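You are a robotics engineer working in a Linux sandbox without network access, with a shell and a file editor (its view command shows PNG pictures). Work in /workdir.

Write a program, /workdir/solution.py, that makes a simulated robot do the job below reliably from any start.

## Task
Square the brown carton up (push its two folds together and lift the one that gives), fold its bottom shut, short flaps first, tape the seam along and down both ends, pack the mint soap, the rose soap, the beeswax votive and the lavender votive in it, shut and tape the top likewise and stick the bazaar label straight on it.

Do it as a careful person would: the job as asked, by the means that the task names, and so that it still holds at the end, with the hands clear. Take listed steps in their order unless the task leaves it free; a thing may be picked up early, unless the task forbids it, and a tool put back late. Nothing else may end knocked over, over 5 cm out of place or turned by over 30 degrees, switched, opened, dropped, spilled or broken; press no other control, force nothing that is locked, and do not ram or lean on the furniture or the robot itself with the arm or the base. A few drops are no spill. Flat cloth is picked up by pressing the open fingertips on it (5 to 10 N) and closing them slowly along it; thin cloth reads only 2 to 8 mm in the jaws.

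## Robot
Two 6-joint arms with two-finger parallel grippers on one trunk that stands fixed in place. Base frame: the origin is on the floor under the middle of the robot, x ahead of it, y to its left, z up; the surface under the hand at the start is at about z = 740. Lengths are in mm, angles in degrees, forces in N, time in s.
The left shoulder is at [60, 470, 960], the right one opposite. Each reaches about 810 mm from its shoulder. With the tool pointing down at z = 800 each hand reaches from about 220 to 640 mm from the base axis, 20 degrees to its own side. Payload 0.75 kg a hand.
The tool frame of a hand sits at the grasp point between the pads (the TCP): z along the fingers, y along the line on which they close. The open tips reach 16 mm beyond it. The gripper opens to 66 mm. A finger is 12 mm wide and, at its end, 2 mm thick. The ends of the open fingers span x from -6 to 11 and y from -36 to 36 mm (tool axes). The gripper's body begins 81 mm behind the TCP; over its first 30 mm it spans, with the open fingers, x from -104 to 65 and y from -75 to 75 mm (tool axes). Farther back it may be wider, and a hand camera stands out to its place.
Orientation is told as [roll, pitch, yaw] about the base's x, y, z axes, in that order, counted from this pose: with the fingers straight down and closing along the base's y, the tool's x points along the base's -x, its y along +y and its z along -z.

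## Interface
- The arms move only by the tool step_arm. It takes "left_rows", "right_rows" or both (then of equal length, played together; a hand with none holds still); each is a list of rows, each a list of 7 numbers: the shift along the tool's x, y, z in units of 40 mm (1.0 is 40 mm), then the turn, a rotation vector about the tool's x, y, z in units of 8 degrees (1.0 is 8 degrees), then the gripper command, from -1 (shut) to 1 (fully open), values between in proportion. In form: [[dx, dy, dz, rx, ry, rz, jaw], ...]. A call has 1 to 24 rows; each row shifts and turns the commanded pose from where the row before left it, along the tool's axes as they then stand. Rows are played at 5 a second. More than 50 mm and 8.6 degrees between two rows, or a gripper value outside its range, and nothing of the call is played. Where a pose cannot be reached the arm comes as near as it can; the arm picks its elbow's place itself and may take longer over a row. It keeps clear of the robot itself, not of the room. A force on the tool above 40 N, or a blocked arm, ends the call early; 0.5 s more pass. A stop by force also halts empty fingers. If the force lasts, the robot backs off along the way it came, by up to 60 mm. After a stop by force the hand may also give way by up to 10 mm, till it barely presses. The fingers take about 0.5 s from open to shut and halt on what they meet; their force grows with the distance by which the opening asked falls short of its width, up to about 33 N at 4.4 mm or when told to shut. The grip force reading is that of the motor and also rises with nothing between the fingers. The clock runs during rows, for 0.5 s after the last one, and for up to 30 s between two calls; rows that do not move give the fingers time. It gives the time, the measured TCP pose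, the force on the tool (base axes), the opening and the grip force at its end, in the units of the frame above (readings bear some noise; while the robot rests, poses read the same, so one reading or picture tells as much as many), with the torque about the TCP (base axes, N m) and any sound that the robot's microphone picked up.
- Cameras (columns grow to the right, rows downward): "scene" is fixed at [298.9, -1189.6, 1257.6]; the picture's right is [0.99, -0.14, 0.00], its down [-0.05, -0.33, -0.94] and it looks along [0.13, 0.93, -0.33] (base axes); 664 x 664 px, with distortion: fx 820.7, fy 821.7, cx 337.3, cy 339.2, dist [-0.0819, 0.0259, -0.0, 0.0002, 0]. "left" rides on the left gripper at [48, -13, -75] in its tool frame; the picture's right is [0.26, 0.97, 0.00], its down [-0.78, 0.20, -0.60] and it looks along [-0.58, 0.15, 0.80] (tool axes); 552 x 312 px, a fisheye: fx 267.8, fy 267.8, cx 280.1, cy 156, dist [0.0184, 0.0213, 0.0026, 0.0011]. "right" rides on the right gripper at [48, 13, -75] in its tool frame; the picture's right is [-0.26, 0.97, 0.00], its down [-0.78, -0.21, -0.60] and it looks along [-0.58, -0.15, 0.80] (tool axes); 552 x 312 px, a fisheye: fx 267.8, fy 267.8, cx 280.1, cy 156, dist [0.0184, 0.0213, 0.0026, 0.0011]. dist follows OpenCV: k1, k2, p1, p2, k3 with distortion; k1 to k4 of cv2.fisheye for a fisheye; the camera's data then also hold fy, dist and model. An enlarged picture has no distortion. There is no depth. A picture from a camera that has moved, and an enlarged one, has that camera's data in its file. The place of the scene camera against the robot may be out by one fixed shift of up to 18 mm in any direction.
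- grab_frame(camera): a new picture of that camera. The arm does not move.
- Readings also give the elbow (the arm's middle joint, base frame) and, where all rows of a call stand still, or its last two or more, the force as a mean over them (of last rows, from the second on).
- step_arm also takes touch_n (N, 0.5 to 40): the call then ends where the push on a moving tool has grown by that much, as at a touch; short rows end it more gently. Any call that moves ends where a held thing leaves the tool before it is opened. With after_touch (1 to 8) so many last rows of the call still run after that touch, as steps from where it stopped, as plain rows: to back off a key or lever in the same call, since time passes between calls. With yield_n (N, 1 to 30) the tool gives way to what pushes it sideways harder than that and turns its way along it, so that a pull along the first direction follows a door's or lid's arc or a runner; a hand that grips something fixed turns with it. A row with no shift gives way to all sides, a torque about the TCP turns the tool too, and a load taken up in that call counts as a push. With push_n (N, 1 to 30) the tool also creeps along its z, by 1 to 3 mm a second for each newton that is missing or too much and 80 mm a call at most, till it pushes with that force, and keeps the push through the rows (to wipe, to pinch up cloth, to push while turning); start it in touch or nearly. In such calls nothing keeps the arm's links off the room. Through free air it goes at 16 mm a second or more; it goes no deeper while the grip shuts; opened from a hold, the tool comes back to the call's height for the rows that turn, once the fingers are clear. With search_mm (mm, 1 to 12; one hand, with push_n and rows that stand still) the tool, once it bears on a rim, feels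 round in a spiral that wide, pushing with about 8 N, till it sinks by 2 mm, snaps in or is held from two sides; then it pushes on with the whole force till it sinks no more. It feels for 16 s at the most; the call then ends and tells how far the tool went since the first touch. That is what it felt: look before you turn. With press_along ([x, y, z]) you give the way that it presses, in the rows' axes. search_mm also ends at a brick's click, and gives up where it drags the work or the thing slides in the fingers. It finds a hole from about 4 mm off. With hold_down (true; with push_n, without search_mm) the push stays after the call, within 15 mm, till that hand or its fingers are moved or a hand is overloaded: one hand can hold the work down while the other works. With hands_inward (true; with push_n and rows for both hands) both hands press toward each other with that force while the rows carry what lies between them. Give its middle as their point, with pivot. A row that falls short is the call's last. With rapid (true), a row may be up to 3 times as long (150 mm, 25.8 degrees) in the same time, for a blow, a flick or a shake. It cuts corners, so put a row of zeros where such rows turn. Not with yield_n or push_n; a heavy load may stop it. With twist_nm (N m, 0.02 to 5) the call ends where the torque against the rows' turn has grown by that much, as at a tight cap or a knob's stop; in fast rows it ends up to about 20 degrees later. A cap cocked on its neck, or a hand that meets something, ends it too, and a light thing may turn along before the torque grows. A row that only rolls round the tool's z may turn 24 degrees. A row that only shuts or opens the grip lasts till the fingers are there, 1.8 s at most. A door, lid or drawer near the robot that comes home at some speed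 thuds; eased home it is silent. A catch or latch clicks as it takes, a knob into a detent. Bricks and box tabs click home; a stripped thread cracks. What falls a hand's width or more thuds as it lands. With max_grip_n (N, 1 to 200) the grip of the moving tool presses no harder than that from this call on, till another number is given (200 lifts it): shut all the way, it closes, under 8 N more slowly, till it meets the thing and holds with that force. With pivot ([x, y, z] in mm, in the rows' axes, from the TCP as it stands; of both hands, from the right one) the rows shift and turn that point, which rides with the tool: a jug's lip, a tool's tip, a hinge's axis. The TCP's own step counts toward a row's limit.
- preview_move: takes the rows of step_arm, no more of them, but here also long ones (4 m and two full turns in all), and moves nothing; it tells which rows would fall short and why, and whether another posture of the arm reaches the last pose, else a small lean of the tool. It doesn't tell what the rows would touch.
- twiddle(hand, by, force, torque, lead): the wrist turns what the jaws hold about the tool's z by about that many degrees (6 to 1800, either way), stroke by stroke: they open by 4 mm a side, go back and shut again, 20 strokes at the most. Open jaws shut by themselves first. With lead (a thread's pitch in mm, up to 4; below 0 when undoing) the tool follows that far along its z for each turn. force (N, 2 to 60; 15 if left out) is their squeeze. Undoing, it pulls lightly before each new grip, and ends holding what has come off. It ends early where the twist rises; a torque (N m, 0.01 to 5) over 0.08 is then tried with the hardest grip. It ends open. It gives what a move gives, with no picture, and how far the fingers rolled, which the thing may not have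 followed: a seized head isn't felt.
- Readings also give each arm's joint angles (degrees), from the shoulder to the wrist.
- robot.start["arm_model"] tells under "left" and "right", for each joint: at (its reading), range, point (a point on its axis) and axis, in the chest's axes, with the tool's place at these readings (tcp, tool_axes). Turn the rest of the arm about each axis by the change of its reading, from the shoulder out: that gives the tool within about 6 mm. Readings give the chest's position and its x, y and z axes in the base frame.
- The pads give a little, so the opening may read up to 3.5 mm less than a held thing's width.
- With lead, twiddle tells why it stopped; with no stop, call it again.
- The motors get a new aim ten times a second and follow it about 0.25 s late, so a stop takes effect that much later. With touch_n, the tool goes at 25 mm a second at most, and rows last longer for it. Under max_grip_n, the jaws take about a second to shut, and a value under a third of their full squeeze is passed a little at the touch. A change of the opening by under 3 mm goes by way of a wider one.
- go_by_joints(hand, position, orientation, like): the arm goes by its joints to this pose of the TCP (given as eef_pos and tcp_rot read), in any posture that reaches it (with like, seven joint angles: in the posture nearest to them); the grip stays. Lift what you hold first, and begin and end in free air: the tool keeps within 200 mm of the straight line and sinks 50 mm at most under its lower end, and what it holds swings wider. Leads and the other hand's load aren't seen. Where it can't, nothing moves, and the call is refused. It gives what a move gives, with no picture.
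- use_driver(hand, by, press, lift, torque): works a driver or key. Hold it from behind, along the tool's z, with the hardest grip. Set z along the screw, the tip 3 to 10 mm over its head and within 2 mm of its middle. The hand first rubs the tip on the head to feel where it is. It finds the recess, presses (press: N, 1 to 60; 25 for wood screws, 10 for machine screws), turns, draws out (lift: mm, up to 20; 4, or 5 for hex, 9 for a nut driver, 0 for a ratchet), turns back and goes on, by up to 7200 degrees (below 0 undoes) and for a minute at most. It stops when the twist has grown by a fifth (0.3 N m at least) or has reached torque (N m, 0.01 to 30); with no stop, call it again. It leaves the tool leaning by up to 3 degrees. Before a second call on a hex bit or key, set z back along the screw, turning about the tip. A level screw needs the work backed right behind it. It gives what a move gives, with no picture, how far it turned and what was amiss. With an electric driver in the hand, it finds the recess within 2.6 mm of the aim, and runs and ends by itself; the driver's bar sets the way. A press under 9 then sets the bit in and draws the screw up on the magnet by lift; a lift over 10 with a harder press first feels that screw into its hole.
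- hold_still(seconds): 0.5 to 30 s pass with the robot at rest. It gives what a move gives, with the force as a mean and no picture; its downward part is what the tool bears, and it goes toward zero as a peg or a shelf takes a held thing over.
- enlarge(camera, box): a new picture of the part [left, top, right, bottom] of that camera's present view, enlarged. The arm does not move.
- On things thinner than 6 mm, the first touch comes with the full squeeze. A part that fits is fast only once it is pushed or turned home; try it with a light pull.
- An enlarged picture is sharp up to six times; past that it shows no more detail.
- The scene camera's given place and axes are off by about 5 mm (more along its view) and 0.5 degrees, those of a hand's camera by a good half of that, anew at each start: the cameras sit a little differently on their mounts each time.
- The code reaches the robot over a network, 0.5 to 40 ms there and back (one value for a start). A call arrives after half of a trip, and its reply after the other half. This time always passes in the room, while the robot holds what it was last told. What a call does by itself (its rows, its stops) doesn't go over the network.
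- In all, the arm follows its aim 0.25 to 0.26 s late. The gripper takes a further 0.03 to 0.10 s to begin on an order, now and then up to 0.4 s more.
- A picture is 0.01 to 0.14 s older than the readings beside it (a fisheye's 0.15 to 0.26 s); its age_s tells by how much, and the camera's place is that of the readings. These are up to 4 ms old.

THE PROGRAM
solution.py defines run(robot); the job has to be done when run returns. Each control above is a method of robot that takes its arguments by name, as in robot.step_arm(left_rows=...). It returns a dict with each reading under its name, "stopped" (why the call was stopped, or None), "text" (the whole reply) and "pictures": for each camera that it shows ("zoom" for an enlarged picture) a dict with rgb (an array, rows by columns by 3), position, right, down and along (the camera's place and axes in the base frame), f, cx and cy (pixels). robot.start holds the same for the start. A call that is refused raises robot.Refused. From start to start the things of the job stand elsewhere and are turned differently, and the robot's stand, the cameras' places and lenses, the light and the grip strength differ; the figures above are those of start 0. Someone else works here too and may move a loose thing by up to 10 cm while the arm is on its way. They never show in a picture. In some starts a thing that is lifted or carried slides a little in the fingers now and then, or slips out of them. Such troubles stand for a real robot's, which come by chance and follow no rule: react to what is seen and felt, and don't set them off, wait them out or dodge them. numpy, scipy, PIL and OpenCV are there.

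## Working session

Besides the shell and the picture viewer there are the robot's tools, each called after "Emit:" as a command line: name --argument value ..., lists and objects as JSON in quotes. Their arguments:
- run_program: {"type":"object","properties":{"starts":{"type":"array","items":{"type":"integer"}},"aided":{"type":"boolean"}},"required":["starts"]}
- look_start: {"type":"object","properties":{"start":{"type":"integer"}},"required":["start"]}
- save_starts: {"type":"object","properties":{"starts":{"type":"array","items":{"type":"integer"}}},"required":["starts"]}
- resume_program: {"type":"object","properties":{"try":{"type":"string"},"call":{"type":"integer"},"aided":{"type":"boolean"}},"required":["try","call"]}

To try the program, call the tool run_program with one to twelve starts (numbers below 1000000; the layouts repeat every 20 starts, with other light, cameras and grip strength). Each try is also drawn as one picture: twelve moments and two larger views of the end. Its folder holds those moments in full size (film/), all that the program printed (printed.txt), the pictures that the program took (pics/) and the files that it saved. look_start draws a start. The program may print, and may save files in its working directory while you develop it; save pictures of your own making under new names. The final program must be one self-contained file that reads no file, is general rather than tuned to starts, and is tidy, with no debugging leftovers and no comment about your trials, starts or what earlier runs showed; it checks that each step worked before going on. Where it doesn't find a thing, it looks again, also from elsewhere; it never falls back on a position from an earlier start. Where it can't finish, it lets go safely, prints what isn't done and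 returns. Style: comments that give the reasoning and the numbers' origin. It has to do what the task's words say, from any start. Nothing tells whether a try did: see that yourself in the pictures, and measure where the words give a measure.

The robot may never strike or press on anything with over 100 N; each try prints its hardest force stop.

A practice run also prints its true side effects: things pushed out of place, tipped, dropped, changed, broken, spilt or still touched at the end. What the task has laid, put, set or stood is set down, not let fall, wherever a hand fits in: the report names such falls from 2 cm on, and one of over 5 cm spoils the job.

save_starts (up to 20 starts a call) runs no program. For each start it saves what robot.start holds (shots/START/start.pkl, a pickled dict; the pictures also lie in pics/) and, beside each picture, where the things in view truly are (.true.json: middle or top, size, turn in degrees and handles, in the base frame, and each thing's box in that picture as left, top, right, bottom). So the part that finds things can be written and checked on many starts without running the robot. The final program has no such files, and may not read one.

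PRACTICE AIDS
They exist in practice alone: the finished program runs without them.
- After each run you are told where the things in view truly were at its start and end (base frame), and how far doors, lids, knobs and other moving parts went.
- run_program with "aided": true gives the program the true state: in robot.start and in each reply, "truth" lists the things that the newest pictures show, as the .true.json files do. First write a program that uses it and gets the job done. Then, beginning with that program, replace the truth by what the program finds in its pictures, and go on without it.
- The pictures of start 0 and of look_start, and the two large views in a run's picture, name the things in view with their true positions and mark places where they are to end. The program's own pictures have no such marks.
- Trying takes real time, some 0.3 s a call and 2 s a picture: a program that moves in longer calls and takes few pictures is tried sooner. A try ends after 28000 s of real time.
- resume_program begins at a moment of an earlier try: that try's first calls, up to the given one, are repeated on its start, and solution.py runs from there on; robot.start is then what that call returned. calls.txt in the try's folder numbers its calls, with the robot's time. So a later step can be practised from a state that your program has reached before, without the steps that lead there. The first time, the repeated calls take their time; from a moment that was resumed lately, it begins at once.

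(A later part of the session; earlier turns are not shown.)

Emit:
run_program --starts '[3,6,8,10,11,13,15,16,17,19,1,7]' --aided true

```text
start 3: the program ran to its end; ended at 2099 s after 1029 calls; force stops 0; side effects: none; picture: runs/088_start3/film.png
truly, at the start (base frame, mm): brown carton middle [448.0, -230.0, 742.0], turned -56.0 degrees; mint soap middle [624.0, -140.0, 753.0], turned -44.0 degrees; brown carton inside top [411.0, -255.0, 818.0], turned -56.0 degrees; rose soap middle [412.0, 90.0, 753.0], turned 178.0 degrees; beeswax votive middle [340.0, 112.0, 758.0], turned -119.0 degrees; lavender votive middle [480.0, -2.0, 758.0], turned 153.0 degrees; bazaar label middle [629.0, 44.0, 815.0], turned -83.0 degrees; brown carton back bottom flap middle [459.0, -404.0, 751.0], turned to 0.0 degrees (shut 90.0, open 0.0); brown carton back wall middle [532.0, -354.0, 751.0], turned to 178.0 degrees (shut 90.0, open 0.0); brown carton right bottom flap middle [482.0, -431.0, 744.0], turned to -0.0 degrees (shut 90.0, open 0.0); brown carton right wall middle [552.0, -383.0, 744.0], turned to 2.0 degrees (shut 90.0, open 0.0); brown carton front bottom flap middle [374.0, -280.0, 742.0], turned to 0.0 degrees (shut 90.0, open 0.0); brown carton back top flap middle [605.0, -304.0, 751.0], turned to 0.0 degrees (shut 90.0, open 0.0); brown carton left bottom flap middle [358.0, -249.0, 748.0], turned to 0.0 degrees (shut 90.0, open 0.0); brown carton right top flap middle [622.0, -335.0, 744.0], turned to -0.0 degrees (shut 90.0, open 0.0); brown carton left wall middle [428.0, -201.0, 748.0], turned to 2.0 degrees (shut 90.0, open 0.0)
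truly, at the end (base frame, mm): brown carton middle [443.0, -115.0, 792.0], turned -48.0 degrees; bazaar label middle [414.0, -149.0, 845.0], turned -138.0 degrees; brown carton back top flap middle [362.0, -197.0, 843.0], turned to 90.1 degrees (shut 90.0, open 0.0); brown carton right top flap middle [436.0, -224.0, 839.0], turned to 90.0 degrees (shut 90.0, open 0.0); brown carton back wall middle [333.0, -222.0, 792.0], turned to 92.6 degrees (shut 90.0, open 0.0); red tape gun middle [516.0, -376.0, 789.0], turned 49.0 degrees; brown carton right wall middle [463.0, -251.0, 792.0], turned to 87.4 degrees (shut 90.0, open 0.0); brown carton front top flap middle [414.0, -140.0, 843.0], turned to 90.3 degrees (shut 90.0, open 0.0); brown carton right bottom flap middle [436.0, -224.0, 745.0], turned to 89.7 degrees (shut 90.0, open 0.0); brown carton back bottom flap middle [362.0, -197.0, 742.0], turned to 90.0 degrees (shut 90.0, open 0.0); brown carton left wall middle [313.0, -86.0, 792.0], turned to 87.4 degrees (shut 90.0, open 0.0)
truly, parts that move: brown carton back bottom flap turns from 90 (shut) to 0 (open) degrees: 0 at the start, -2.8 to 90.4 on the way, 90 at the end; brown carton back wall turns from 90 (shut) to 0 (open) degrees: 178 at the start, 52.8 to 178 on the way, 92.6 at the end; brown carton right bottom flap turns from 90 (shut) to 0 (open) degrees: -0 at the start, -0 to 167 on the way, 89.7 at the end; brown carton right wall turns from 90 (shut) to 0 (open) degrees: 2 at the start, 2 to 127.2 on the way, 87.4 at the end; brown carton front bottom flap turns from 90 (shut) to 0 (open) degrees: 0 at the start, -1.5 to 90.4 on the way, 90 at the end; brown carton back top flap turns from 90 (shut) to 0 (open) degrees: 0 at the start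, -51.1 to 90.3 on the way, 90.1 at the end; brown carton left bottom flap turns from 90 (shut) to 0 (open) degrees: 0 at the start, 0 to 168.7 on the way, 89.7 at the end; brown carton right top flap turns from 90 (shut) to 0 (open) degrees: -0 at the start, -0 to 166.2 on the way, 90 at the end

start 6: the program ran to its end; ended at 1708 s after 826 calls; force stops 0; side effects: none; picture: runs/088_start6/film.png
truly, at the start (base frame, mm): brown carton middle [460.0, -200.0, 742.0], turned -90.0 degrees; mint soap middle [486.0, -53.0, 753.0], turned -88.0 degrees; brown carton inside top [415.0, -200.0, 818.0], turned -90.0 degrees; rose soap middle [516.0, 127.0, 753.0], turned 97.0 degrees; beeswax votive middle [319.0, 124.0, 758.0], turned -165.0 degrees; lavender votive middle [343.0, -8.0, 758.0], turned 25.0 degrees; bazaar label middle [625.0, 70.0, 815.0], turned -90.0 degrees; brown carton left bottom flap middle [375.0, -165.0, 748.0], turned to 0.0 degrees (shut 90.0, open 0.0); brown carton left wall middle [460.0, -165.0, 748.0], turned to 2.0 degrees (shut 90.0, open 0.0); brown carton front bottom flap middle [371.0, -200.0, 742.0], turned to 0.0 degrees (shut 90.0, open 0.0); brown carton left top flap middle [545.0, -165.0, 748.0], turned to 0.0 degrees (shut 90.0, open 0.0); brown carton front top flap middle [549.0, -200.0, 742.0], turned to 0.0 degrees (shut 90.0, open 0.0); brown carton back wall middle [460.0, -350.0, 751.0], turned to 178.0 degrees (shut 90.0, open 0.0); brown carton back bottom flap middle [371.0, -350.0, 751.0], turned to 0.0 degrees (shut 90.0, open 0.0); brown carton back top flap middle [549.0, -350.0, 751.0], turned to 0.0 degrees (shut 90.0, open 0.0); label feeder middle [651.0, 70.0, 777.0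], turned -90.0 degrees
truly, at the end (base frame, mm): brown carton middle [434.0, -127.0, 792.0], turned -47.0 degrees; mint soap middle [382.0, -141.0, 759.0], turned 159.0 degrees; bazaar label middle [404.0, -162.0, 845.0], turned -137.0 degrees; brown carton back top flap middle [354.0, -210.0, 843.0], turned to 90.2 degrees (shut 90.0, open 0.0); brown carton right top flap middle [429.0, -237.0, 839.0], turned to 90.0 degrees (shut 90.0, open 0.0); brown carton back wall middle [326.0, -236.0, 792.0], turned to 92.5 degrees (shut 90.0, open 0.0); brown carton right wall middle [456.0, -264.0, 792.0], turned to 87.5 degrees (shut 90.0, open 0.0); brown carton front top flap middle [406.0, -153.0, 843.0], turned to 90.3 degrees (shut 90.0, open 0.0); brown carton left top flap middle [331.0, -127.0, 839.0], turned to 90.0 degrees (shut 90.0, open 0.0); red tape gun middle [516.0, -600.0, 769.0], turned 10.0 degrees; brown carton left wall middle [303.0, -100.0, 792.0], turned to 87.5 degrees (shut 90.0, open 0.0); brown carton front bottom flap middle [406.0, -153.0, 742.0], turned to 90.0 degrees (shut 90.0, open 0.0); brown carton left bottom flap middle [331.0, -127.0, 745.0], turned to 89.7 degrees (shut 90.0, open 0.0)
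truly, parts that move: brown carton left bottom flap turns from 90 (shut) to 0 (open) degrees: 0 at the start, 0 to 168.8 on the way, 89.7 at the end; brown carton left wall turns from 90 (shut) to 0 (open) degrees: 2 at the start, 2 to 125.5 on the way, 87.5 at the end; brown carton front bottom flap turns from 90 (shut) to 0 (open) degrees: 0 at the start, -1.5 to 90.3 on the way, 90 at the end; brown carton left top flap turns from 90 (shut) to 0 (open) degrees: 0 at the start, 0 to 166.7 on the way, 90 at the end; brown carton front top flap turns from 90 (shut) to 0 (open) degrees: 0 at the start, -38.7 to 90.4 on the way, 90.3 at the end; brown carton back wall turns from 90 (shut) to 0 (open) degrees: 178 at the start, 54.5 to 178 on the way, 92.5 at the end; brown carton back bottom flap turns from 90 (shut) to 0 (open) degrees: 0 at the start, -1.9 to 90.3 on the way, 90 at the end; brown carton back top flap turns from 90 (shut) to 0 (open) degrees: 0 at the start, -48.6 to 90.4 on the way, 90.2 at the end

start 8: the program ran to its end; ended at 2224 s after 1149 calls; force stops 0; side effects: none; picture: runs/088_start8/film.png
truly, at the start (base frame, mm): brown carton middle [454.0, -125.0, 742.0], turned -65.0 degrees; mint soap middle [392.0, 204.0, 753.0], turned 61.0 degrees; brown carton inside top [413.0, -144.0, 818.0], turned -65.0 degrees; rose soap middle [517.0, 201.0, 753.0], turned -69.0 degrees; beeswax votive middle [393.0, 113.0, 758.0], turned -170.0 degrees; lavender votive middle [483.0, 77.0, 758.0], turned 166.0 degrees; bazaar label middle [644.0, 117.0, 815.0], turned -76.0 degrees; brown carton left bottom flap middle [362.0, -130.0, 748.0], turned to 0.0 degrees (shut 90.0, open 0.0); brown carton front bottom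 flap middle [374.0, -163.0, 742.0], turned to 0.0 degrees (shut 90.0, open 0.0); brown carton left wall middle [439.0, -94.0, 748.0], turned to 2.0 degrees (shut 90.0, open 0.0); brown carton back bottom flap middle [438.0, -299.0, 751.0], turned to 0.0 degrees (shut 90.0, open 0.0); brown carton back wall middle [518.0, -261.0, 751.0], turned to 178.0 degrees (shut 90.0, open 0.0); brown carton left top flap middle [516.0, -57.0, 748.0], turned to 0.0 degrees (shut 90.0, open 0.0); brown carton right bottom flap middle [456.0, -329.0, 744.0], turned to -0.0 degrees (shut 90.0, open 0.0); brown carton front top flap middle [534.0, -87.0, 742.0], turned to 0.0 degrees (shut 90.0, open 0.0); brown carton right wall middle [533.0, -293.0, 744.0], turned to 2.0 degrees (shut 90.0, open 0.0)
truly, at the end (base frame, mm): brown carton middle [444.0, -129.0, 792.0], turned -53.0 degrees; bazaar label middle [408.0, -158.0, 845.0], turned -143.0 degrees; brown carton right top flap middle [429.0, -236.0, 839.0], turned to 90.0 degrees (shut 90.0, open 0.0); brown carton back top flap middle [355.0, -201.0, 843.0], turned to 90.2 degrees (shut 90.0, open 0.0); brown carton back wall middle [325.0, -225.0, 792.0], turned to 91.4 degrees (shut 90.0, open 0.0); brown carton right wall middle [452.0, -266.0, 792.0], turned to 88.6 degrees (shut 90.0, open 0.0); brown carton front top flap middle [414.0, -152.0, 843.0], turned to 90.3 degrees (shut 90.0, open 0.0); brown carton right bottom flap middle [429.0, -236.0, 745.0], turned to 89.7 degrees (shut 90.0, open 0.0); brown carton left top flap middle [340.0, -118.0, 839.0], turned to 90.0 degrees (shut 90.0, open 0.0); brown carton back bottom flap middle [355.0, -201.0, 742.0], turned to 90.0 degrees (shut 90.0, open 0.0);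 brown carton left wall middle [316.0, -88.0, 792.0], turned to 88.6 degrees (shut 90.0, open 0.0)
truly, parts that move: brown carton left bottom flap turns from 90 (shut) to 0 (open) degrees: 0 at the start, 0 to 163.6 on the way, 89.7 at the end; brown carton front bottom flap turns from 90 (shut) to 0 (open) degrees: 0 at the start, -1.6 to 90.3 on the way, 90 at the end; brown carton left wall turns from 90 (shut) to 0 (open) degrees: 2 at the start, 2 to 126.2 on the way, 88.6 at the end; brown carton back bottom flap turns from 90 (shut) to 0 (open) degrees: 0 at the start, -3.1 to 90.4 on the way, 90 at the end; brown carton back wall turns from 90 (shut) to 0 (open) degrees: 178 at the start, 53.8 to 178 on the way, 91.4 at the end; brown carton left top flap turns from 90 (shut) to 0 (open) degrees: 0 at the start, 0 to 161.6 on the way, 90 at the end; brown carton right bottom flap turns from 90 (shut) to 0 (open) degrees: -0 at the start, -0 to 169.1 on the way, 89.7 at the end; brown carton front top flap turns from 90 (shut) to 0 (open) degrees: 0 at the start, -43.7 to 90.4 on the way, 90.3 at the end

start 10: the program ran to its end; ended at 1875 s after 963 calls; force stops 0; side effects: none; picture: runs/088_start10/film.png
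truly, at the start (base frame, mm): brown carton middle [439.0, -146.0, 742.0], turned -93.0 degrees; mint soap middle [297.0, 37.0, 753.0], turned 89.0 degrees; brown carton inside top [395.0, -144.0, 818.0], turned -93.0 degrees; rose soap middle [410.0, 147.0, 753.0], turned 34.0 degrees; beeswax votive middle [550.0, 10.0, 758.0], turned 175.0 degrees; lavender votive middle [460.0, 52.0, 758.0], turned 46.0 degrees; bazaar label middle [567.0, 125.0, 815.0], turned -90.0 degrees; brown carton front bottom flap middle [351.0, -142.0, 742.0], turned to 0.0 degrees (shut 90.0, open 0.0); brown carton back bottom flap middle [343.0, -291.0, 751.0], turned to 0.0 degrees (shut 90.0, open 0.0); brown carton left bottom flap middle [356.0, -107.0, 748.0], turned to 0.0 degrees (shut 90.0, open 0.0); brown carton back wall middle [431.0, -296.0, 751.0], turned to 178.0 degrees (shut 90.0, open 0.0); brown carton left wall middle [441.0, -111.0, 748.0], turned to 2.0 degrees (shut 90.0, open 0.0); brown carton front top flap middle [528.0, -151.0, 742.0], turned to 0.0 degrees (shut 90.0, open 0.0); brown carton back top flap middle [520.0, -301.0, 751.0], turned to 0.0 degrees (shut 90.0, open 0.0); brown carton left top flap middle [526.0, -116.0, 748.0], turned to 0.0 degrees (shut 90.0, open 0.0); label feeder middle [593.0, 125.0, 777.0], turned -90.0 degrees
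truly, at the end (base frame, mm): brown carton middle [440.0, -121.0, 792.0], turned -49.0 degrees; mint soap middle [385.0, -140.0, 759.0], turned 157.0 degrees; bazaar label middle [398.0, -156.0, 845.0], turned -139.0 degrees; brown carton back top flap middle [354.0, -199.0, 843.0], turned to 90.1 degrees (shut 90.0, open 0.0); brown carton right top flap middle [431.0, -229.0, 839.0], turned to 90.0 degrees (shut 90.0, open 0.0); brown carton back wall middle [326.0, -224.0, 792.0], turned to 91.1 degrees (shut 90.0, open 0.0); brown carton right wall middle [456.0, -257.0, 792.0], turned to 88.9 degrees (shut 90.0, open 0.0); brown carton front top flap middle [411.0, -146.0, 843.0], turned to 90.3 degrees (shut 90.0, open 0.0); brown carton left top flap middle [335.0, -117.0, 839.0], turned to 90.0 degrees (shut 90.0, open 0.0); brown carton back bottom flap middle [354.0, -199.0, 742.0], turned to 90.0 degrees (shut 90.0, open 0.0); red tape gun middle [573.0, -487.0, 769.0], turned 21.0 degrees; label feeder middle [593.0, 125.0, 777.0], turned -90.0 degrees; brown carton left wall middle [309.0, -89.0, 792.0], turned to 88.9 degrees (shut 90.0, open 0.0); brown carton front bottom flap middle [411.0, -146.0, 742.0], turned to 90.0 degrees (shut 90.0, open 0.0)
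truly, parts that move: brown carton front bottom flap turns from 90 (shut) to 0 (open) degrees: 0 at the start, -1.5 to 90.3 on the way, 90 at the end; brown carton back bottom flap turns from 90 (shut) to 0 (open) degrees: 0 at the start, -2.6 to 90.4 on the way, 90 at the end; brown carton left bottom flap turns from 90 (shut) to 0 (open) degrees: 0 at the start, 0 to 167.5 on the way, 89.7 at the end; brown carton back wall turns from 90 (shut) to 0 (open) degrees: 178 at the start, 53.1 to 178 on the way, 91.1 at the end; brown carton left wall turns from 90 (shut) to 0 (open) degrees: 2 at the start, 2 to 126.9 on the way, 88.9 at the end; brown carton front top flap turns from 90 (shut) to 0 (open) degrees: 0 at the start, -40.8 to 90.4 on the way, 90.3 at the end; brown carton back top flap turns from 90 (shut) to 0 (open) degrees: 0 at the start, -47.5 to 90.3 on the way, 90.1 at the end; brown carton left top flap turns from 90 (shut) to 0 (open) degrees: 0 at the start, 0 to 156.8 on the way, 90 at the end

start 11: the program ran to its end; ended at 1427 s after 718 calls; force stops 0; side effects: none; picture: runs/088_start11/film.png
truly, at the start (base frame, mm): brown carton middle [458.0, -155.0, 742.0], turned -62.0 degrees; mint soap middle [301.0, -13.0, 753.0], turned 81.0 degrees; brown carton inside top [419.0, -176.0, 818.0], turned -62.0 degrees; rose soap middle [318.0, 83.0, 753.0], turned -128.0 degrees; beeswax votive middle [417.0, 96.0, 758.0], turned 5.0 degrees; lavender votive middle [491.0, 15.0, 758.0], turned -50.0 degrees; bazaar label middle [543.0, 151.0, 815.0], turned -96.0 degrees; brown carton left bottom flap middle [367.0, -164.0, 748.0], turned to 0.0 degrees (shut 90.0, open 0.0); brown carton front bottom flap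 middle [380.0, -197.0, 742.0], turned to 0.0 degrees (shut 90.0, open 0.0); brown carton left wall middle [442.0, -124.0, 748.0], turned to 2.0 degrees (shut 90.0, open 0.0); brown carton back bottom flap middle [449.0, -329.0, 751.0], turned to 0.0 degrees (shut 90.0, open 0.0); brown carton back wall middle [528.0, -288.0, 751.0], turned to 178.0 degrees (shut 90.0, open 0.0); brown carton left top flap middle [517.0, -85.0, 748.0], turned to 0.0 degrees (shut 90.0, open 0.0); brown carton front top flap middle [537.0, -114.0, 742.0], turned to 0.0 degrees (shut 90.0, open 0.0); brown carton right bottom flap middle [469.0, -359.0, 744.0], turned to -0.0 degrees (shut 90.0, open 0.0); label feeder middle [569.0, 148.0, 777.0], turned -96.0 degrees
truly, at the end (base frame, mm): brown carton middle [475.0, -147.0, 792.0], turned -48.0 degrees; mint soap middle [420.0, -164.0, 759.0], turned 159.0 degrees; brown carton inside top [417.0, -198.0, 748.0], turned -48.0 degrees; rose soap middle [427.0, -250.0, 760.0], turned 158.0 degrees; beeswax votive middle [463.0, -185.0, 763.0], turned -58.0 degrees; lavender votive middle [376.0, -216.0, 763.0], turned 37.0 degrees; bazaar label middle [543.0, 151.0, 815.0], turned -96.0 degrees; brown carton back top flap middle [353.0, -264.0, 878.0], turned to -22.9 degrees (shut 90.0, open 0.0); brown carton left top flap middle [372.0, -144.0, 842.0], turned to 86.4 degrees (shut 90.0, open 0.0); brown carton right top flap middle [468.0, -256.0, 844.0], turned to 82.9 degrees (shut 90.0, open 0.0); brown carton front top flap middle [483.0, -139.0, 879.0], turned to -17.9 degrees (shut 90.0, open 0.0); brown carton back wall middle [364.0, -254.0, 792.0], turned to 92.6 degrees (shut 90.0, open 0.0); brown carton left wall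 middle [345.0, -117.0, 792.0], turned to 87.4 degrees (shut 90.0, open 0.0); brown carton right wall middle [494.0, -284.0, 792.0], turned to 87.4 degrees (shut 90.0, open 0.0); brown carton back bottom flap middle [393.0, -228.0, 742.0], turned to 90.0 degrees (shut 90.0, open 0.0); brown carton left bottom flap middle [372.0, -144.0, 745.0], turned to 89.7 degrees (shut 90.0, open 0.0)
truly, parts that move: brown carton left bottom flap turns from 90 (shut) to 0 (open) degrees: 0 at the start, 0 to 168 on the way, 89.7 at the end; brown carton front bottom flap turns from 90 (shut) to 0 (open) degrees: 0 at the start, -1.5 to 90.4 on the way, 90 at the end; brown carton left wall turns from 90 (shut) to 0 (open) degrees: 2 at the start, 2 to 127.6 on the way, 87.4 at the end; brown carton back bottom flap turns from 90 (shut) to 0 (open) degrees: 0 at the start, -2.3 to 90.3 on the way, 90 at the end; brown carton back wall turns from 90 (shut) to 0 (open) degrees: 178 at the start, 52.4 to 178 on the way, 92.6 at the end; brown carton left top flap turns from 90 (shut) to 0 (open) degrees: 0 at the start, 0 to 167.8 on the way, 86.4 at the end; brown carton front top flap turns from 90 (shut) to 0 (open) degrees: 0 at the start, -33.5 to 1.2 on the way, -17.9 at the end; brown carton right bottom flap turns from 90 (shut) to 0 (open) degrees: -0 at the start, -0 to 167.2 on the way, 89.7 at the end

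start 13: the program ran to its end; ended at 2024 s after 1074 calls; force stops 0; side effects: none; picture: runs/088_start13/film.png
truly, at the start (base frame, mm): brown carton middle [460.0, -50.0, 742.0], turned -90.0 degrees; mint soap middle [413.0, 246.0, 753.0], turned -174.0 degrees; brown carton inside top [415.0, -50.0, 818.0], turned -90.0 degrees; rose soap middle [516.0, 263.0, 753.0], turned -86.0 degrees; beeswax votive middle [401.0, 97.0, 758.0], turned 82.0 degrees; lavender votive middle [643.0, 102.0, 758.0], turned 173.0 degrees; bazaar label middle [625.0, 220.0, 815.0], turned -90.0 degrees; brown carton front bottom flap middle [371.0, -50.0, 742.0], turned to 0.0 degrees (shut 90.0, open 0.0); brown carton left bottom flap middle [375.0, -15.0, 748.0], turned to 0.0 degrees (shut 90.0, open 0.0); brown carton back bottom flap middle [371.0, -200.0, 751.0], turned to 0.0 degrees (shut 90.0, open 0.0); brown carton left wall middle [460.0, -15.0, 748.0], turned to 2.0 degrees (shut 90.0, open 0.0); brown carton back wall middle [460.0, -200.0, 751.0], turned to 178.0 degrees (shut 90.0, open 0.0); brown carton right bottom flap middle [375.0, -235.0, 744.0], turned to -0.0 degrees (shut 90.0, open 0.0); label feeder middle [651.0, 220.0, 777.0], turned -90.0 degrees; brown carton right wall middle [460.0, -235.0, 744.0], turned to 2.0 degrees (shut 90.0, open 0.0); brown carton left top flap middle [545.0, -15.0, 748.0], turned to 0.0 degrees (shut 90.0, open 0.0)
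truly, at the end (base frame, mm): brown carton middle [445.0, -121.0, 792.0], turned -46.0 degrees; bazaar label middle [406.0, -158.0, 845.0], turned -136.0 degrees; brown carton back top flap middle [365.0, -204.0, 843.0], turned to 90.1 degrees (shut 90.0, open 0.0); brown carton right top flap middle [441.0, -230.0, 839.0], turned to 90.0 degrees (shut 90.0, open 0.0); brown carton back wall middle [337.0, -230.0, 792.0], turned to 92.0 degrees (shut 90.0, open 0.0); brown carton right wall middle [469.0, -256.0, 792.0], turned to 88.0 degrees (shut 90.0, open 0.0); red tape gun middle [519.0, -451.0, 769.0], turned 10.0 degrees; brown carton front top flap middle [418.0, -147.0, 843.0], turned to 90.3 degrees (shut 90.0, open 0.0); brown carton left top flap middle [341.0, -121.0, 839.0], turned to 90.0 degrees (shut 90.0, open 0.0); brown carton left wall middle [314.0, -94.0, 792.0], turned to 88.0 degrees (shut 90.0, open 0.0)
truly, parts that move: brown carton front bottom flap turns from 90 (shut) to 0 (open) degrees: 0 at the start, -1.5 to 90.3 on the way, 90 at the end; brown carton left bottom flap turns from 90 (shut) to 0 (open) degrees: 0 at the start, 0 to 169.1 on the way, 89.7 at the end; brown carton back bottom flap turns from 90 (shut) to 0 (open) degrees: 0 at the start, -2.5 to 90.5 on the way, 90 at the end; brown carton left wall turns from 90 (shut) to 0 (open) degrees: 2 at the start, 2 to 127.2 on the way, 88 at the end; brown carton back wall turns from 90 (shut) to 0 (open) degrees: 178 at the start, 52.8 to 178 on the way, 92 at the end; brown carton right bottom flap turns from 90 (shut) to 0 (open) degrees: -0 at the start, -0 to 171.2 on the way, 89.7 at the end; brown carton right wall turns from 90 (shut) to 0 (open) degrees: 2 at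 the start, 2 to 127.2 on the way, 88 at the end; brown carton left top flap turns from 90 (shut) to 0 (open) degrees: 0 at the start, -1 to 164.6 on the way, 90 at the end

start 15: the program ran to its end; ended at 2571 s after 1322 calls; force stops 0; side effects: none; picture: runs/088_start15/film.png
truly, at the start (base frame, mm): brown carton middle [402.0, -270.0, 742.0], turned -34.0 degrees; mint soap middle [321.0, -82.0, 753.0], turned -178.0 degrees; brown carton inside top [377.0, -307.0, 818.0], turned -34.0 degrees; rose soap middle [332.0, 4.0, 753.0], turned -114.0 degrees; beeswax votive middle [333.0, 92.0, 758.0], turned 117.0 degrees; lavender votive middle [470.0, 17.0, 758.0], turned 130.0 degrees; bazaar label middle [600.0, -71.0, 815.0], turned -99.0 degrees; brown carton left wall middle [373.0, -251.0, 748.0], turned to 2.0 degrees (shut 90.0, open 0.0); brown carton left top flap middle [421.0, -180.0, 748.0], turned to 0.0 degrees (shut 90.0, open 0.0); brown carton left bottom flap middle [326.0, -321.0, 748.0], turned to 0.0 degrees (shut 90.0, open 0.0); brown carton front bottom flap middle [353.0, -344.0, 742.0], turned to 0.0 degrees (shut 90.0, open 0.0); brown carton front top flap middle [452.0, -197.0, 742.0], turned to 0.0 degrees (shut 90.0, open 0.0); brown carton back wall middle [526.0, -354.0, 751.0], turned to 178.0 degrees (shut 90.0, open 0.0); brown carton back bottom flap middle [477.0, -428.0, 751.0], turned to 0.0 degrees (shut 90.0, open 0.0); brown carton back top flap middle [576.0, -280.0, 751.0], turned to 0.0 degrees (shut 90.0, open 0.0); label feeder middle [626.0, -75.0, 777.0], turned -99.0 degrees
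truly, at the end (base frame, mm): brown carton middle [446.0, -132.0, 792.0], turned -47.0 degrees; bazaar label middle [411.0, -167.0, 845.0], turned -137.0 degrees; brown carton back top flap middle [366.0, -216.0, 843.0], turned to 90.1 degrees (shut 90.0, open 0.0); brown carton right top flap middle [442.0, -242.0, 839.0], turned to 90.0 degrees (shut 90.0, open 0.0); brown carton back wall middle [338.0, -242.0, 792.0], turned to 92.6 degrees (shut 90.0, open 0.0); brown carton right wall middle [469.0, -269.0, 792.0], turned to 87.4 degrees (shut 90.0, open 0.0); brown carton front top flap middle [418.0, -158.0, 843.0], turned to 90.3 degrees (shut 90.0, open 0.0); brown carton back bottom flap middle [366.0, -216.0, 742.0], turned to 90.0 degrees (shut 90.0, open 0.0); brown carton right bottom flap middle [442.0, -242.0, 745.0], turned to 89.7 degrees (shut 90.0, open 0.0); red tape gun middle [547.0, -578.0, 769.0], turned 6.0 degrees; brown carton left wall middle [315.0, -106.0, 792.0], turned to 87.4 degrees (shut 90.0, open 0.0)
truly, parts that move: brown carton left wall turns from 90 (shut) to 0 (open) degrees: 2 at the start, 2 to 124.2 on the way, 87.4 at the end; brown carton left top flap turns from 90 (shut) to 0 (open) degrees: 0 at the start, 0 to 167.3 on the way, 90 at the end; brown carton left bottom flap turns from 90 (shut) to 0 (open) degrees: 0 at the start, 0 to 169.6 on the way, 89.7 at the end; brown carton front bottom flap turns from 90 (shut) to 0 (open) degrees: 0 at the start, -1.5 to 90.4 on the way, 90 at the end; brown carton front top flap turns from 90 (shut) to 0 (open) degrees: 0 at the start, -29.2 to 90.4 on the way, 90.3 at the end; brown carton back wall turns from 90 (shut) to 0 (open) degrees: 178 at the start, 55.8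 to 178 on the way, 92.6 at the end; brown carton back bottom flap turns from 90 (shut) to 0 (open) degrees: 0 at the start, -13.1 to 90.4 on the way, 90 at the end; brown carton back top flap turns from 90 (shut) to 0 (open) degrees: 0 at the start, -20.2 to 90.3 on the way, 90.1 at the end

start 16: the program ran to its end; ended at 1699 s after 824 calls; force stops 0; side effects: none; picture: runs/088_start16/film.png
truly, at the start (base frame, mm): brown carton middle [373.0, -52.0, 742.0], turned -85.0 degrees; mint soap middle [372.0, 142.0, 753.0], turned 148.0 degrees; brown carton inside top [329.0, -56.0, 818.0], turned -85.0 degrees; rose soap middle [482.0, 272.0, 753.0], turned -118.0 degrees; beeswax votive middle [394.0, 234.0, 758.0], turned -167.0 degrees; lavender votive middle [544.0, 163.0, 758.0], turned 50.0 degrees; bazaar label middle [651.0, 159.0, 815.0], turned -89.0 degrees; brown carton left wall middle [370.0, -17.0, 748.0], turned to 2.0 degrees (shut 90.0, open 0.0); brown carton front bottom flap middle [285.0, -59.0, 742.0], turned to 0.0 degrees (shut 90.0, open 0.0); brown carton left bottom flap middle [286.0, -24.0, 748.0], turned to 0.0 degrees (shut 90.0, open 0.0); brown carton back wall middle [386.0, -202.0, 751.0], turned to 178.0 degrees (shut 90.0, open 0.0); brown carton back bottom flap middle [297.0, -209.0, 751.0], turned to 0.0 degrees (shut 90.0, open 0.0); brown carton left top flap middle [455.0, -10.0, 748.0], turned to 0.0 degrees (shut 90.0, open 0.0); brown carton front top flap middle [462.0, -45.0, 742.0], turned to 0.0 degrees (shut 90.0, open 0.0); brown carton back top flap middle [474.0, -194.0, 751.0], turned to 0.0 degrees (shut 90.0, open 0.0); label feeder middle [677.0, 159.0, 777.0], turned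 -89.0 degrees
truly, at the end (base frame, mm): brown carton middle [465.0, -150.0, 792.0], turned -47.0 degrees; mint soap middle [410.0, -168.0, 759.0], turned 159.0 degrees; brown carton inside top [409.0, -203.0, 748.0], turned -47.0 degrees; rose soap middle [424.0, -251.0, 760.0], turned -14.0 degrees; beeswax votive middle [452.0, -192.0, 763.0], turned 97.0 degrees; lavender votive middle [370.0, -218.0, 764.0], turned 55.0 degrees; bazaar label middle [651.0, 159.0, 815.0], turned -89.0 degrees; brown carton back top flap middle [347.0, -270.0, 878.0], turned to -22.7 degrees (shut 90.0, open 0.0); brown carton left top flap middle [362.0, -150.0, 843.0], turned to 84.4 degrees (shut 90.0, open 0.0); brown carton right top flap middle [461.0, -260.0, 843.0], turned to 83.8 degrees (shut 90.0, open 0.0); brown carton front top flap middle [477.0, -139.0, 877.0], turned to -25.9 degrees (shut 90.0, open 0.0); brown carton back wall middle [358.0, -260.0, 792.0], turned to 92.6 degrees (shut 90.0, open 0.0); brown carton left wall middle [335.0, -124.0, 792.0], turned to 87.4 degrees (shut 90.0, open 0.0); brown carton right wall middle [488.0, -287.0, 792.0], turned to 87.4 degrees (shut 90.0, open 0.0); brown carton back bottom flap middle [386.0, -234.0, 742.0], turned to 90.0 degrees (shut 90.0, open 0.0); brown carton left bottom flap middle [362.0, -150.0, 745.0], turned to 89.7 degrees (shut 90.0, open 0.0)
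truly, parts that move: brown carton left wall turns from 90 (shut) to 0 (open) degrees: 2 at the start, 2 to 126.6 on the way, 87.4 at the end; brown carton front bottom flap turns from 90 (shut) to 0 (open) degrees: 0 at the start, -1.4 to 90.3 on the way, 90 at the end; brown carton left bottom flap turns from 90 (shut) to 0 (open) degrees: 0 at the start, 0 to 164.3 on the way, 89.7 at the end; brown carton back wall turns from 90 (shut) to 0 (open) degrees: 178 at the start, 53.4 to 178 on the way, 92.6 at the end; brown carton back bottom flap turns from 90 (shut) to 0 (open) degrees: 0 at the start, -12.2 to 90.4 on the way, 90 at the end; brown carton left top flap turns from 90 (shut) to 0 (open) degrees: 0 at the start, 0 to 156.2 on the way, 84.4 at the end; brown carton front top flap turns from 90 (shut) to 0 (open) degrees: 0 at the start, -52.9 to 3.4 on the way, -25.9 at the end; brown carton back top flap turns from 90 (shut) to 0 (open) degrees: 0 at the start, -52.5 to 7.7 on the way, -22.7 at the end

start 17: the program ran to its end; ended at 2126 s after 1103 calls; force stops 1, the hardest at 40 N; side effects: none; picture: runs/088_start17/film.png
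truly, at the start (base frame, mm): brown carton middle [391.0, -79.0, 742.0], turned -80.0 degrees; mint soap middle [576.0, 30.0, 753.0], turned 157.0 degrees; brown carton inside top [347.0, -87.0, 818.0], turned -80.0 degrees; rose soap middle [450.0, 274.0, 753.0], turned -162.0 degrees; beeswax votive middle [380.0, 184.0, 758.0], turned 60.0 degrees; lavender votive middle [396.0, 111.0, 758.0], turned -87.0 degrees; bazaar label middle [593.0, 203.0, 815.0], turned -71.0 degrees; brown carton left bottom flap middle [301.0, -59.0, 748.0], turned to 0.0 degrees (shut 90.0, open 0.0); brown carton front bottom flap middle [304.0, -94.0, 742.0], turned to 0.0 degrees (shut 90.0, open 0.0); brown carton left wall middle [385.0, -44.0, 748.0], turned to 2.0 degrees (shut 90.0, open 0.0); label feeder middle [618.0, 212.0, 777.0], turned -71.0 degrees; brown carton left top flap middle [469.0, -30.0, 748.0], turned to 0.0 degrees (shut 90.0, open 0.0); brown carton back bottom flap middle [329.0, -242.0, 751.0], turned to 0.0 degrees (shut 90.0, open 0.0); brown carton front top flap middle [479.0, -64.0, 742.0], turned to 0.0 degrees (shut 90.0, open 0.0); brown carton back wall middle [416.0, -227.0, 751.0], turned to 178.0 degrees (shut 90.0, open 0.0); brown carton right bottom flap middle [339.0, -276.0, 744.0], turned to -0.0 degrees (shut 90.0, open 0.0)
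truly, at the end (base frame, mm): brown carton middle [439.0, -121.0, 792.0], turned -45.0 degrees; mint soap middle [609.0, 10.0, 753.0], turned 156.0 degrees; bazaar label middle [404.0, -160.0, 845.0], turned -135.0 degrees; brown carton back top flap middle [360.0, -205.0, 843.0], turned to 90.1 degrees (shut 90.0, open 0.0); brown carton right top flap middle [438.0, -229.0, 839.0], turned to 90.0 degrees (shut 90.0, open 0.0); brown carton back wall middle [333.0, -232.0, 792.0], turned to 91.0 degrees (shut 90.0, open 0.0); brown carton right wall middle [466.0, -256.0, 792.0], turned to 89.0 degrees (shut 90.0, open 0.0); brown carton front top flap middle [412.0, -149.0, 843.0], turned to 90.3 degrees (shut 90.0, open 0.0); brown carton left top flap middle [334.0, -125.0, 839.0], turned to 90.0 degrees (shut 90.0, open 0.0); red tape gun middle [567.0, -410.0, 769.0], turned 16.0 degrees; brown carton left wall middle [306.0, -98.0, 792.0], turned to 89.0 degrees (shut 90.0, open 0.0); label feeder middle [618.0, 212.0, 777.0], turned -71.0 degrees
truly, parts that move: brown carton left bottom flap turns from 90 (shut) to 0 (open) degrees: 0 at the start, 0 to 170 on the way, 89.7 at the end; brown carton front bottom flap turns from 90 (shut) to 0 (open) degrees: 0 at the start, -1.5 to 90.4 on the way, 90 at the end; brown carton left wall turns from 90 (shut) to 0 (open) degrees: 2 at the start, 2 to 126.8 on the way, 89 at the end; brown carton left top flap turns from 90 (shut) to 0 (open) degrees: 0 at the start, 0 to 160.1 on the way, 90 at the end; brown carton back bottom flap turns from 90 (shut) to 0 (open) degrees: 0 at the start, -6.1 to 90.4 on the way, 90 at the end; brown carton front top flap turns from 90 (shut) to 0 (open) degrees: 0 at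 the start, -37.4 to 90.4 on the way, 90.3 at the end; brown carton back wall turns from 90 (shut) to 0 (open) degrees: 178 at the start, 53.2 to 178 on the way, 91 at the end; brown carton right bottom flap turns from 90 (shut) to 0 (open) degrees: -0 at the start, -0 to 168.9 on the way, 89.7 at the end

start 19: the program ran to its end; ended at 1944 s after 991 calls; force stops 0; side effects: none; picture: runs/088_start19/film.png
truly, at the start (base frame, mm): brown carton middle [520.0, -223.0, 742.0], turned -105.0 degrees; mint soap middle [351.0, -91.0, 753.0], turned 123.0 degrees; brown carton inside top [477.0, -211.0, 818.0], turned -105.0 degrees; rose soap middle [468.0, 143.0, 753.0], turned -95.0 degrees; beeswax votive middle [357.0, 83.0, 758.0], turned 157.0 degrees; lavender votive middle [434.0, 30.0, 758.0], turned 81.0 degrees; bazaar label middle [641.0, 73.0, 815.0], turned -92.0 degrees; brown carton front bottom flap middle [434.0, -200.0, 742.0], turned to 0.0 degrees (shut 90.0, open 0.0); brown carton left bottom flap middle [447.0, -167.0, 748.0], turned to 0.0 degrees (shut 90.0, open 0.0); brown carton back bottom flap middle [396.0, -345.0, 751.0], turned to 0.0 degrees (shut 90.0, open 0.0); brown carton left wall middle [529.0, -189.0, 748.0], turned to 2.0 degrees (shut 90.0, open 0.0); brown carton right bottom flap middle [390.0, -380.0, 744.0], turned to -0.0 degrees (shut 90.0, open 0.0); brown carton back wall middle [481.0, -368.0, 751.0], turned to 178.0 degrees (shut 90.0, open 0.0); brown carton left top flap middle [611.0, -211.0, 748.0], turned to 0.0 degrees (shut 90.0, open 0.0); brown carton front top flap middle [606.0, -246.0, 742.0], turned to 0.0 degrees (shut 90.0, open 0.0); brown carton back top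 flap middle [567.0, -391.0, 751.0], turned to 0.0 degrees (shut 90.0, open 0.0)
truly, at the end (base frame, mm): brown carton middle [448.0, -115.0, 792.0], turned -50.0 degrees; mint soap middle [394.0, -130.0, 759.0], turned -25.0 degrees; bazaar label middle [412.0, -149.0, 845.0], turned -140.0 degrees; brown carton right top flap middle [437.0, -223.0, 839.0], turned to 90.0 degrees (shut 90.0, open 0.0); brown carton back top flap middle [362.0, -192.0, 843.0], turned to 90.0 degrees (shut 90.0, open 0.0); brown carton back wall middle [332.0, -217.0, 792.0], turned to 91.2 degrees (shut 90.0, open 0.0); brown carton right wall middle [462.0, -252.0, 792.0], turned to 88.8 degrees (shut 90.0, open 0.0); brown carton front top flap middle [419.0, -140.0, 843.0], turned to 90.3 degrees (shut 90.0, open 0.0); brown carton left top flap middle [343.0, -110.0, 839.0], turned to 90.0 degrees (shut 90.0, open 0.0); brown carton back bottom flap middle [362.0, -192.0, 742.0], turned to 90.0 degrees (shut 90.0, open 0.0); red tape gun middle [579.0, -594.0, 769.0], turned 12.0 degrees; brown carton left wall middle [318.0, -81.0, 792.0], turned to 88.8 degrees (shut 90.0, open 0.0); brown carton front bottom flap middle [419.0, -140.0, 742.0], turned to 90.0 degrees (shut 90.0, open 0.0)
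truly, parts that move: brown carton front bottom flap turns from 90 (shut) to 0 (open) degrees: 0 at the start, -2.2 to 90.3 on the way, 90 at the end; brown carton left bottom flap turns from 90 (shut) to 0 (open) degrees: 0 at the start, 0 to 168.3 on the way, 89.7 at the end; brown carton back bottom flap turns from 90 (shut) to 0 (open) degrees: 0 at the start, -2.5 to 90.4 on the way, 90 at the end; brown carton left wall turns from 90 (shut) to 0 (open) degrees: 2 at the start, 2 to 125 on the way, 88.8 at the end; brown carton right bottom flap turns from 90 (shut) to 0 (open) degrees: -0 at the start, -0 to 168.9 on the way, 89.7 at the end; brown carton back wall turns from 90 (shut) to 0 (open) degrees: 178 at the start, 55.1 to 178 on the way, 91.2 at the end; brown carton left top flap turns from 90 (shut) to 0 (open) degrees: 0 at the start, -1.4 to 156 on the way, 90 at the end; brown carton front top flap turns from 90 (shut) to 0 (open) degrees: 0 at the start, -35.4 to 90.4 on the way, 90.3 at the end

start 1: the program ran to its end; ended at 1881 s after 964 calls; force stops 0; side effects: none; picture: runs/088_start1/film.png
truly, at the start (base frame, mm): brown carton middle [381.0, -147.0, 742.0], turned -97.0 degrees; mint soap middle [339.0, 46.0, 753.0], turned 58.0 degrees; brown carton inside top [337.0, -141.0, 818.0], turned -97.0 degrees; rose soap middle [600.0, -125.0, 753.0], turned 38.0 degrees; beeswax votive middle [461.0, 15.0, 758.0], turned 168.0 degrees; lavender votive middle [427.0, 91.0, 758.0], turned 20.0 degrees; bazaar label middle [571.0, 117.0, 815.0], turned -86.0 degrees; brown carton left wall middle [385.0, -112.0, 748.0], turned to 2.0 degrees (shut 90.0, open 0.0); brown carton back wall middle [363.0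, -296.0, 751.0], turned to 178.0 degrees (shut 90.0, open 0.0); brown carton front bottom flap middle [293.0, -136.0, 742.0], turned to 0.0 degrees (shut 90.0, open 0.0); brown carton left bottom flap middle [301.0, -102.0, 748.0], turned to 0.0 degrees (shut 90.0, open 0.0); brown carton front top flap middle [469.0, -158.0, 742.0], turned to 0.0 degrees (shut 90.0, open 0.0); brown carton left top flap middle [470.0, -122.0, 748.0], turned to 0.0 degrees (shut 90.0, open 0.0); brown carton back bottom flap middle [274.0, -285.0, 751.0], turned to 0.0 degrees (shut 90.0, open 0.0); brown carton back top flap middle [451.0, -307.0, 751.0], turned to 0.0 degrees (shut 90.0, open 0.0); label feeder middle [597.0, 119.0, 777.0], turned -86.0 degrees
truly, at the end (base frame, mm): brown carton middle [476.0, -170.0, 792.0], turned -47.0 degrees; mint soap middle [425.0, -192.0, 759.0], turned -22.0 degrees; brown carton inside top [420.0, -223.0, 748.0], turned -47.0 degrees; rose soap middle [658.0, -91.0, 753.0], turned 35.0 degrees; beeswax votive middle [469.0, -212.0, 764.0], turned 25.0 degrees; lavender votive middle [385.0, -245.0, 762.0], turned 114.0 degrees; bazaar label middle [571.0, 117.0, 815.0], turned -86.0 degrees; brown carton back top flap middle [359.0, -290.0, 879.0], turned to -21.5 degrees (shut 90.0, open 0.0); brown carton left top flap middle [373.0, -170.0, 842.0], turned to 86.3 degrees (shut 90.0, open 0.0); brown carton right top flap middle [480.0, -287.0, 866.0], turned to 45.6 degrees (shut 90.0, open 0.0); brown carton front top flap middle [487.0, -160.0, 878.0], turned to -22.8 degrees (shut 90.0, open 0.0); brown carton back wall middle [369.0, -280.0, 792.0], turned to 92.6 degrees (shut 90.0, open 0.0); brown carton left wall middle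 [345.0, -144.0, 792.0], turned to 87.4 degrees (shut 90.0, open 0.0); brown carton right wall middle [499.0, -306.0, 792.0], turned to 87.4 degrees (shut 90.0, open 0.0); brown carton back bottom flap middle [397.0, -254.0, 742.0], turned to 90.0 degrees (shut 90.0, open 0.0); brown carton left bottom flap middle [373.0, -171.0, 745.0], turned to 89.7 degrees (shut 90.0, open 0.0)
truly, parts that move: brown carton left wall turns from 90 (shut) to 0 (open) degrees: 2 at the start, 2 to 125.8 on the way, 87.4 at the end; brown carton back wall turns from 90 (shut) to 0 (open) degrees: 178 at the start, 54.2 to 178 on the way, 92.6 at the end; brown carton front bottom flap turns from 90 (shut) to 0 (open) degrees: 0 at the start, -1.5 to 90.3 on the way, 90 at the end; brown carton left bottom flap turns from 90 (shut) to 0 (open) degrees: 0 at the start, 0 to 170.9 on the way, 89.7 at the end; brown carton front top flap turns from 90 (shut) to 0 (open) degrees: 0 at the start, -46.7 to 14.5 on the way, -22.8 at the end; brown carton left top flap turns from 90 (shut) to 0 (open) degrees: 0 at the start, -0.1 to 159.3 on the way, 86.3 at the end; brown carton back bottom flap turns from 90 (shut) to 0 (open) degrees: 0 at the start, -14.2 to 90.4 on the way, 90 at the end; brown carton back top flap turns from 90 (shut) to 0 (open) degrees: 0 at the start, -55 to 3.6 on the way, -21.5 at the end

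start 7: the program ran to its end; ended at 1983 s after 970 calls; force stops 0; side effects: none; picture: runs/088_start7/film.png
truly, at the start (base frame, mm): brown carton middle [423.0, -139.0, 742.0], turned -78.0 degrees; mint soap middle [397.0, 140.0, 753.0], turned -68.0 degrees; brown carton inside top [379.0, -148.0, 818.0], turned -78.0 degrees; rose soap middle [605.0, 219.0, 753.0], turned 108.0 degrees; beeswax votive middle [394.0, 236.0, 758.0], turned -138.0 degrees; lavender votive middle [431.0, 33.0, 758.0], turned -157.0 degrees; bazaar label middle [535.0, 99.0, 815.0], turned -101.0 degrees; brown carton left bottom flap middle [333.0, -122.0, 748.0], turned to 0.0 degrees (shut 90.0, open 0.0); brown carton front bottom flap middle [336.0, -157.0, 742.0], turned to 0.0 degrees (shut 90.0, open 0.0); brown carton left wall middle [416.0, -105.0, 748.0], turned to 2.0 degrees (shut 90.0, open 0.0); brown carton back bottom flap middle [367.0, -304.0, 751.0], turned to 0.0 degrees (shut 90.0, open 0.0); brown carton back wall middle [454.0, -286.0, 751.0], turned to 178.0 degrees (shut 90.0, open 0.0); brown carton left top flap middle [499.0, -87.0, 748.0], turned to 0.0 degrees (shut 90.0, open 0.0); brown carton front top flap middle [510.0, -121.0, 742.0], turned to 0.0 degrees (shut 90.0, open 0.0); brown carton back top flap middle [541.0, -267.0, 751.0], turned to 0.0 degrees (shut 90.0, open 0.0); label feeder middle [560.0, 94.0, 777.0], turned -101.0 degrees
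truly, at the end (base frame, mm): brown carton middle [444.0, -120.0, 792.0], turned -46.0 degrees; mint soap middle [388.0, -138.0, 759.0], turned 157.0 degrees; bazaar label middle [411.0, -151.0, 845.0], turned -135.0 degrees; brown carton back top flap middle [362.0, -202.0, 843.0], turned to 90.2 degrees (shut 90.0, open 0.0); brown carton right top flap middle [440.0, -228.0, 839.0], turned to 90.0 degrees (shut 90.0, open 0.0); brown carton back wall middle [335.0, -229.0, 792.0], turned to 91.2 degrees (shut 90.0, open 0.0); brown carton right wall middle [466.0, -256.0, 792.0], turned to 88.8 degrees (shut 90.0, open 0.0); red tape gun middle [538.0, -482.0, 769.0], turned 2.0 degrees; brown carton front top flap middle [416.0, -147.0, 843.0], turned to 90.3 degrees (shut 90.0, open 0.0); brown carton left top flap middle [339.0, -121.0, 839.0], turned to 90.0 degrees (shut 90.0, open 0.0); brown carton back bottom flap middle [362.0, -202.0, 742.0], turned to 90.0 degrees (shut 90.0, open 0.0); label feeder middle [560.0, 94.0, 777.0], turned -101.0 degrees; brown carton left wall middle [312.0, -94.0, 792.0], turned to 88.8 degrees (shut 90.0, open 0.0); brown carton front bottom flap middle [416.0, -147.0, 742.0], turned to 90.0 degrees (shut 90.0, open 0.0); brown carton left bottom flap middle [339.0, -121.0, 745.0], turned to 89.7 degrees (shut 90.0, open 0.0)
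truly, parts that move: brown carton left bottom flap turns from 90 (shut) to 0 (open) degrees: 0 at the start, 0 to 168.2 on the way, 89.7 at the end; brown carton front bottom flap turns from 90 (shut) to 0 (open) degrees: 0 at the start, -1.5 to 90.4 on the way, 90 at the end; brown carton left wall turns from 90 (shut) to 0 (open) degrees: 2 at the start, 2 to 127.8 on the way, 88.8 at the end; brown carton back bottom flap turns from 90 (shut) to 0 (open) degrees: 0 at the start, -7.6 to 90.4 on the way, 90 at the end; brown carton back wall turns from 90 (shut) to 0 (open) degrees: 178 at the start, 52.2 to 178 on the way, 91.2 at the end; brown carton left top flap turns from 90 (shut) to 0 (open) degrees: 0 at the start, 0 to 160.5 on the way, 90 at the end; brown carton front top flap turns from 90 (shut) to 0 (open) degrees: 0 at the start, -34 to 90.4 on the way, 90.3 at the end; brown carton back top flap turns from 90 (shut) to 0 (open) degrees: 0 at the start, -46.3 to 90.3 on the way, 90.2 at the end
```

```bash
cd /workdir && for s in 3 6 8 10 11 13 15 16 17 19 1 7; do echo "== $s"; grep -i "trouble\|SKIP\|is_taped\|DONE\|Error\|Interrupt\|not done\|flaw" runs/088_start$s/log.txt | cut -c1-140 | awk '{printf "%s; ", $0} END{print ""}'; done
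```

```text
== 3
    [219] is_taped False 0;     [397] is_taped True 0;     [691] is_taped False 0;     [884] is_taped False 0; [959] trouble in shut and tape the top : the right hand was stopped: stopped in row 24 (right hand): the held thing left the tool; the comma; [981] SKIP shut and tape the top the tape gun is not to be seen; [1029] t=2099 DONE; 
== 6
    [198] is_taped False 0;     [373] is_taped True 0;     [621] is_taped False 0;     [787] is_taped True 0; [826] t=1708 DONE; 
== 8
    [245] is_taped False 0;     [434] is_taped True 0;     [783] is_taped False 0;     [999] is_taped False 0;     [1108] is_taped True 0; [1149] t=2224 DONE; 
== 10
    [275] is_taped False 0;     [463] is_taped True 0;     [731] is_taped False 0;     [920] is_taped True 0; [963] t=1875 DONE; 
== 11
    [254] is_taped False 0;     [415] is_taped True 0; 
== 13
    [248] is_taped False 0;     [425] is_taped True 0; [591] SKIP pack the mint soap take;     [855] is_taped False 0;     [1034] is_taped True 0; [1074] t=2024 DONE; 
== 15
    [312] is_taped False 0;     [493] is_taped False 0;     [589] is_taped True 0;     [884] is_taped False 0;     [1063] is_taped False 0;     [1169] is_taped False 0;     [1278] is_taped True 0; [1322] t=2571 DONE; 
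== 16
    [205] is_taped False 0;     [387] is_taped True 0; [467] trouble in spread the top's long flaps : the long flaps do not stay spread; 
== 17
    [189] is_taped False 0;     [368] is_taped True 0; [482] trouble in pack the mint soap : no way is found to move the mint soap; [561] trouble in pack the mint soap : no way is found to move the mint soap; [645] trouble in pack the mint soap : no way is found to move the mint soap; [645] SKIP pack the mint soap no way is found to move the mint soap;     [868] is_taped False 0;     [1059] is_taped True 0; [1103] t=2126 DONE; 
== 19
    [293] is_taped False 0;     [473] is_taped True 0;     [777] is_taped False 0;     [951] is_taped True 0; [991] t=1944 DONE; 
== 1
    [244] is_taped False 0;     [425] is_taped True 0; [500] trouble in spread the top's long flaps : the long flaps do not stay spread; [632] trouble in pack the rose soap : no way is found to move the rose soap; [687] trouble in pack the rose soap : no way is found to move the rose soap; [747] trouble in pack the rose soap : no way is found to move the rose soap; [747] SKIP pack the rose soap no way is found to move the rose soap; 
== 7
    [223] is_taped False 0;     [402] is_taped True 0;     [735] is_taped False 0;     [929] is_taped True 0; [970] t=1983 DONE; 
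```

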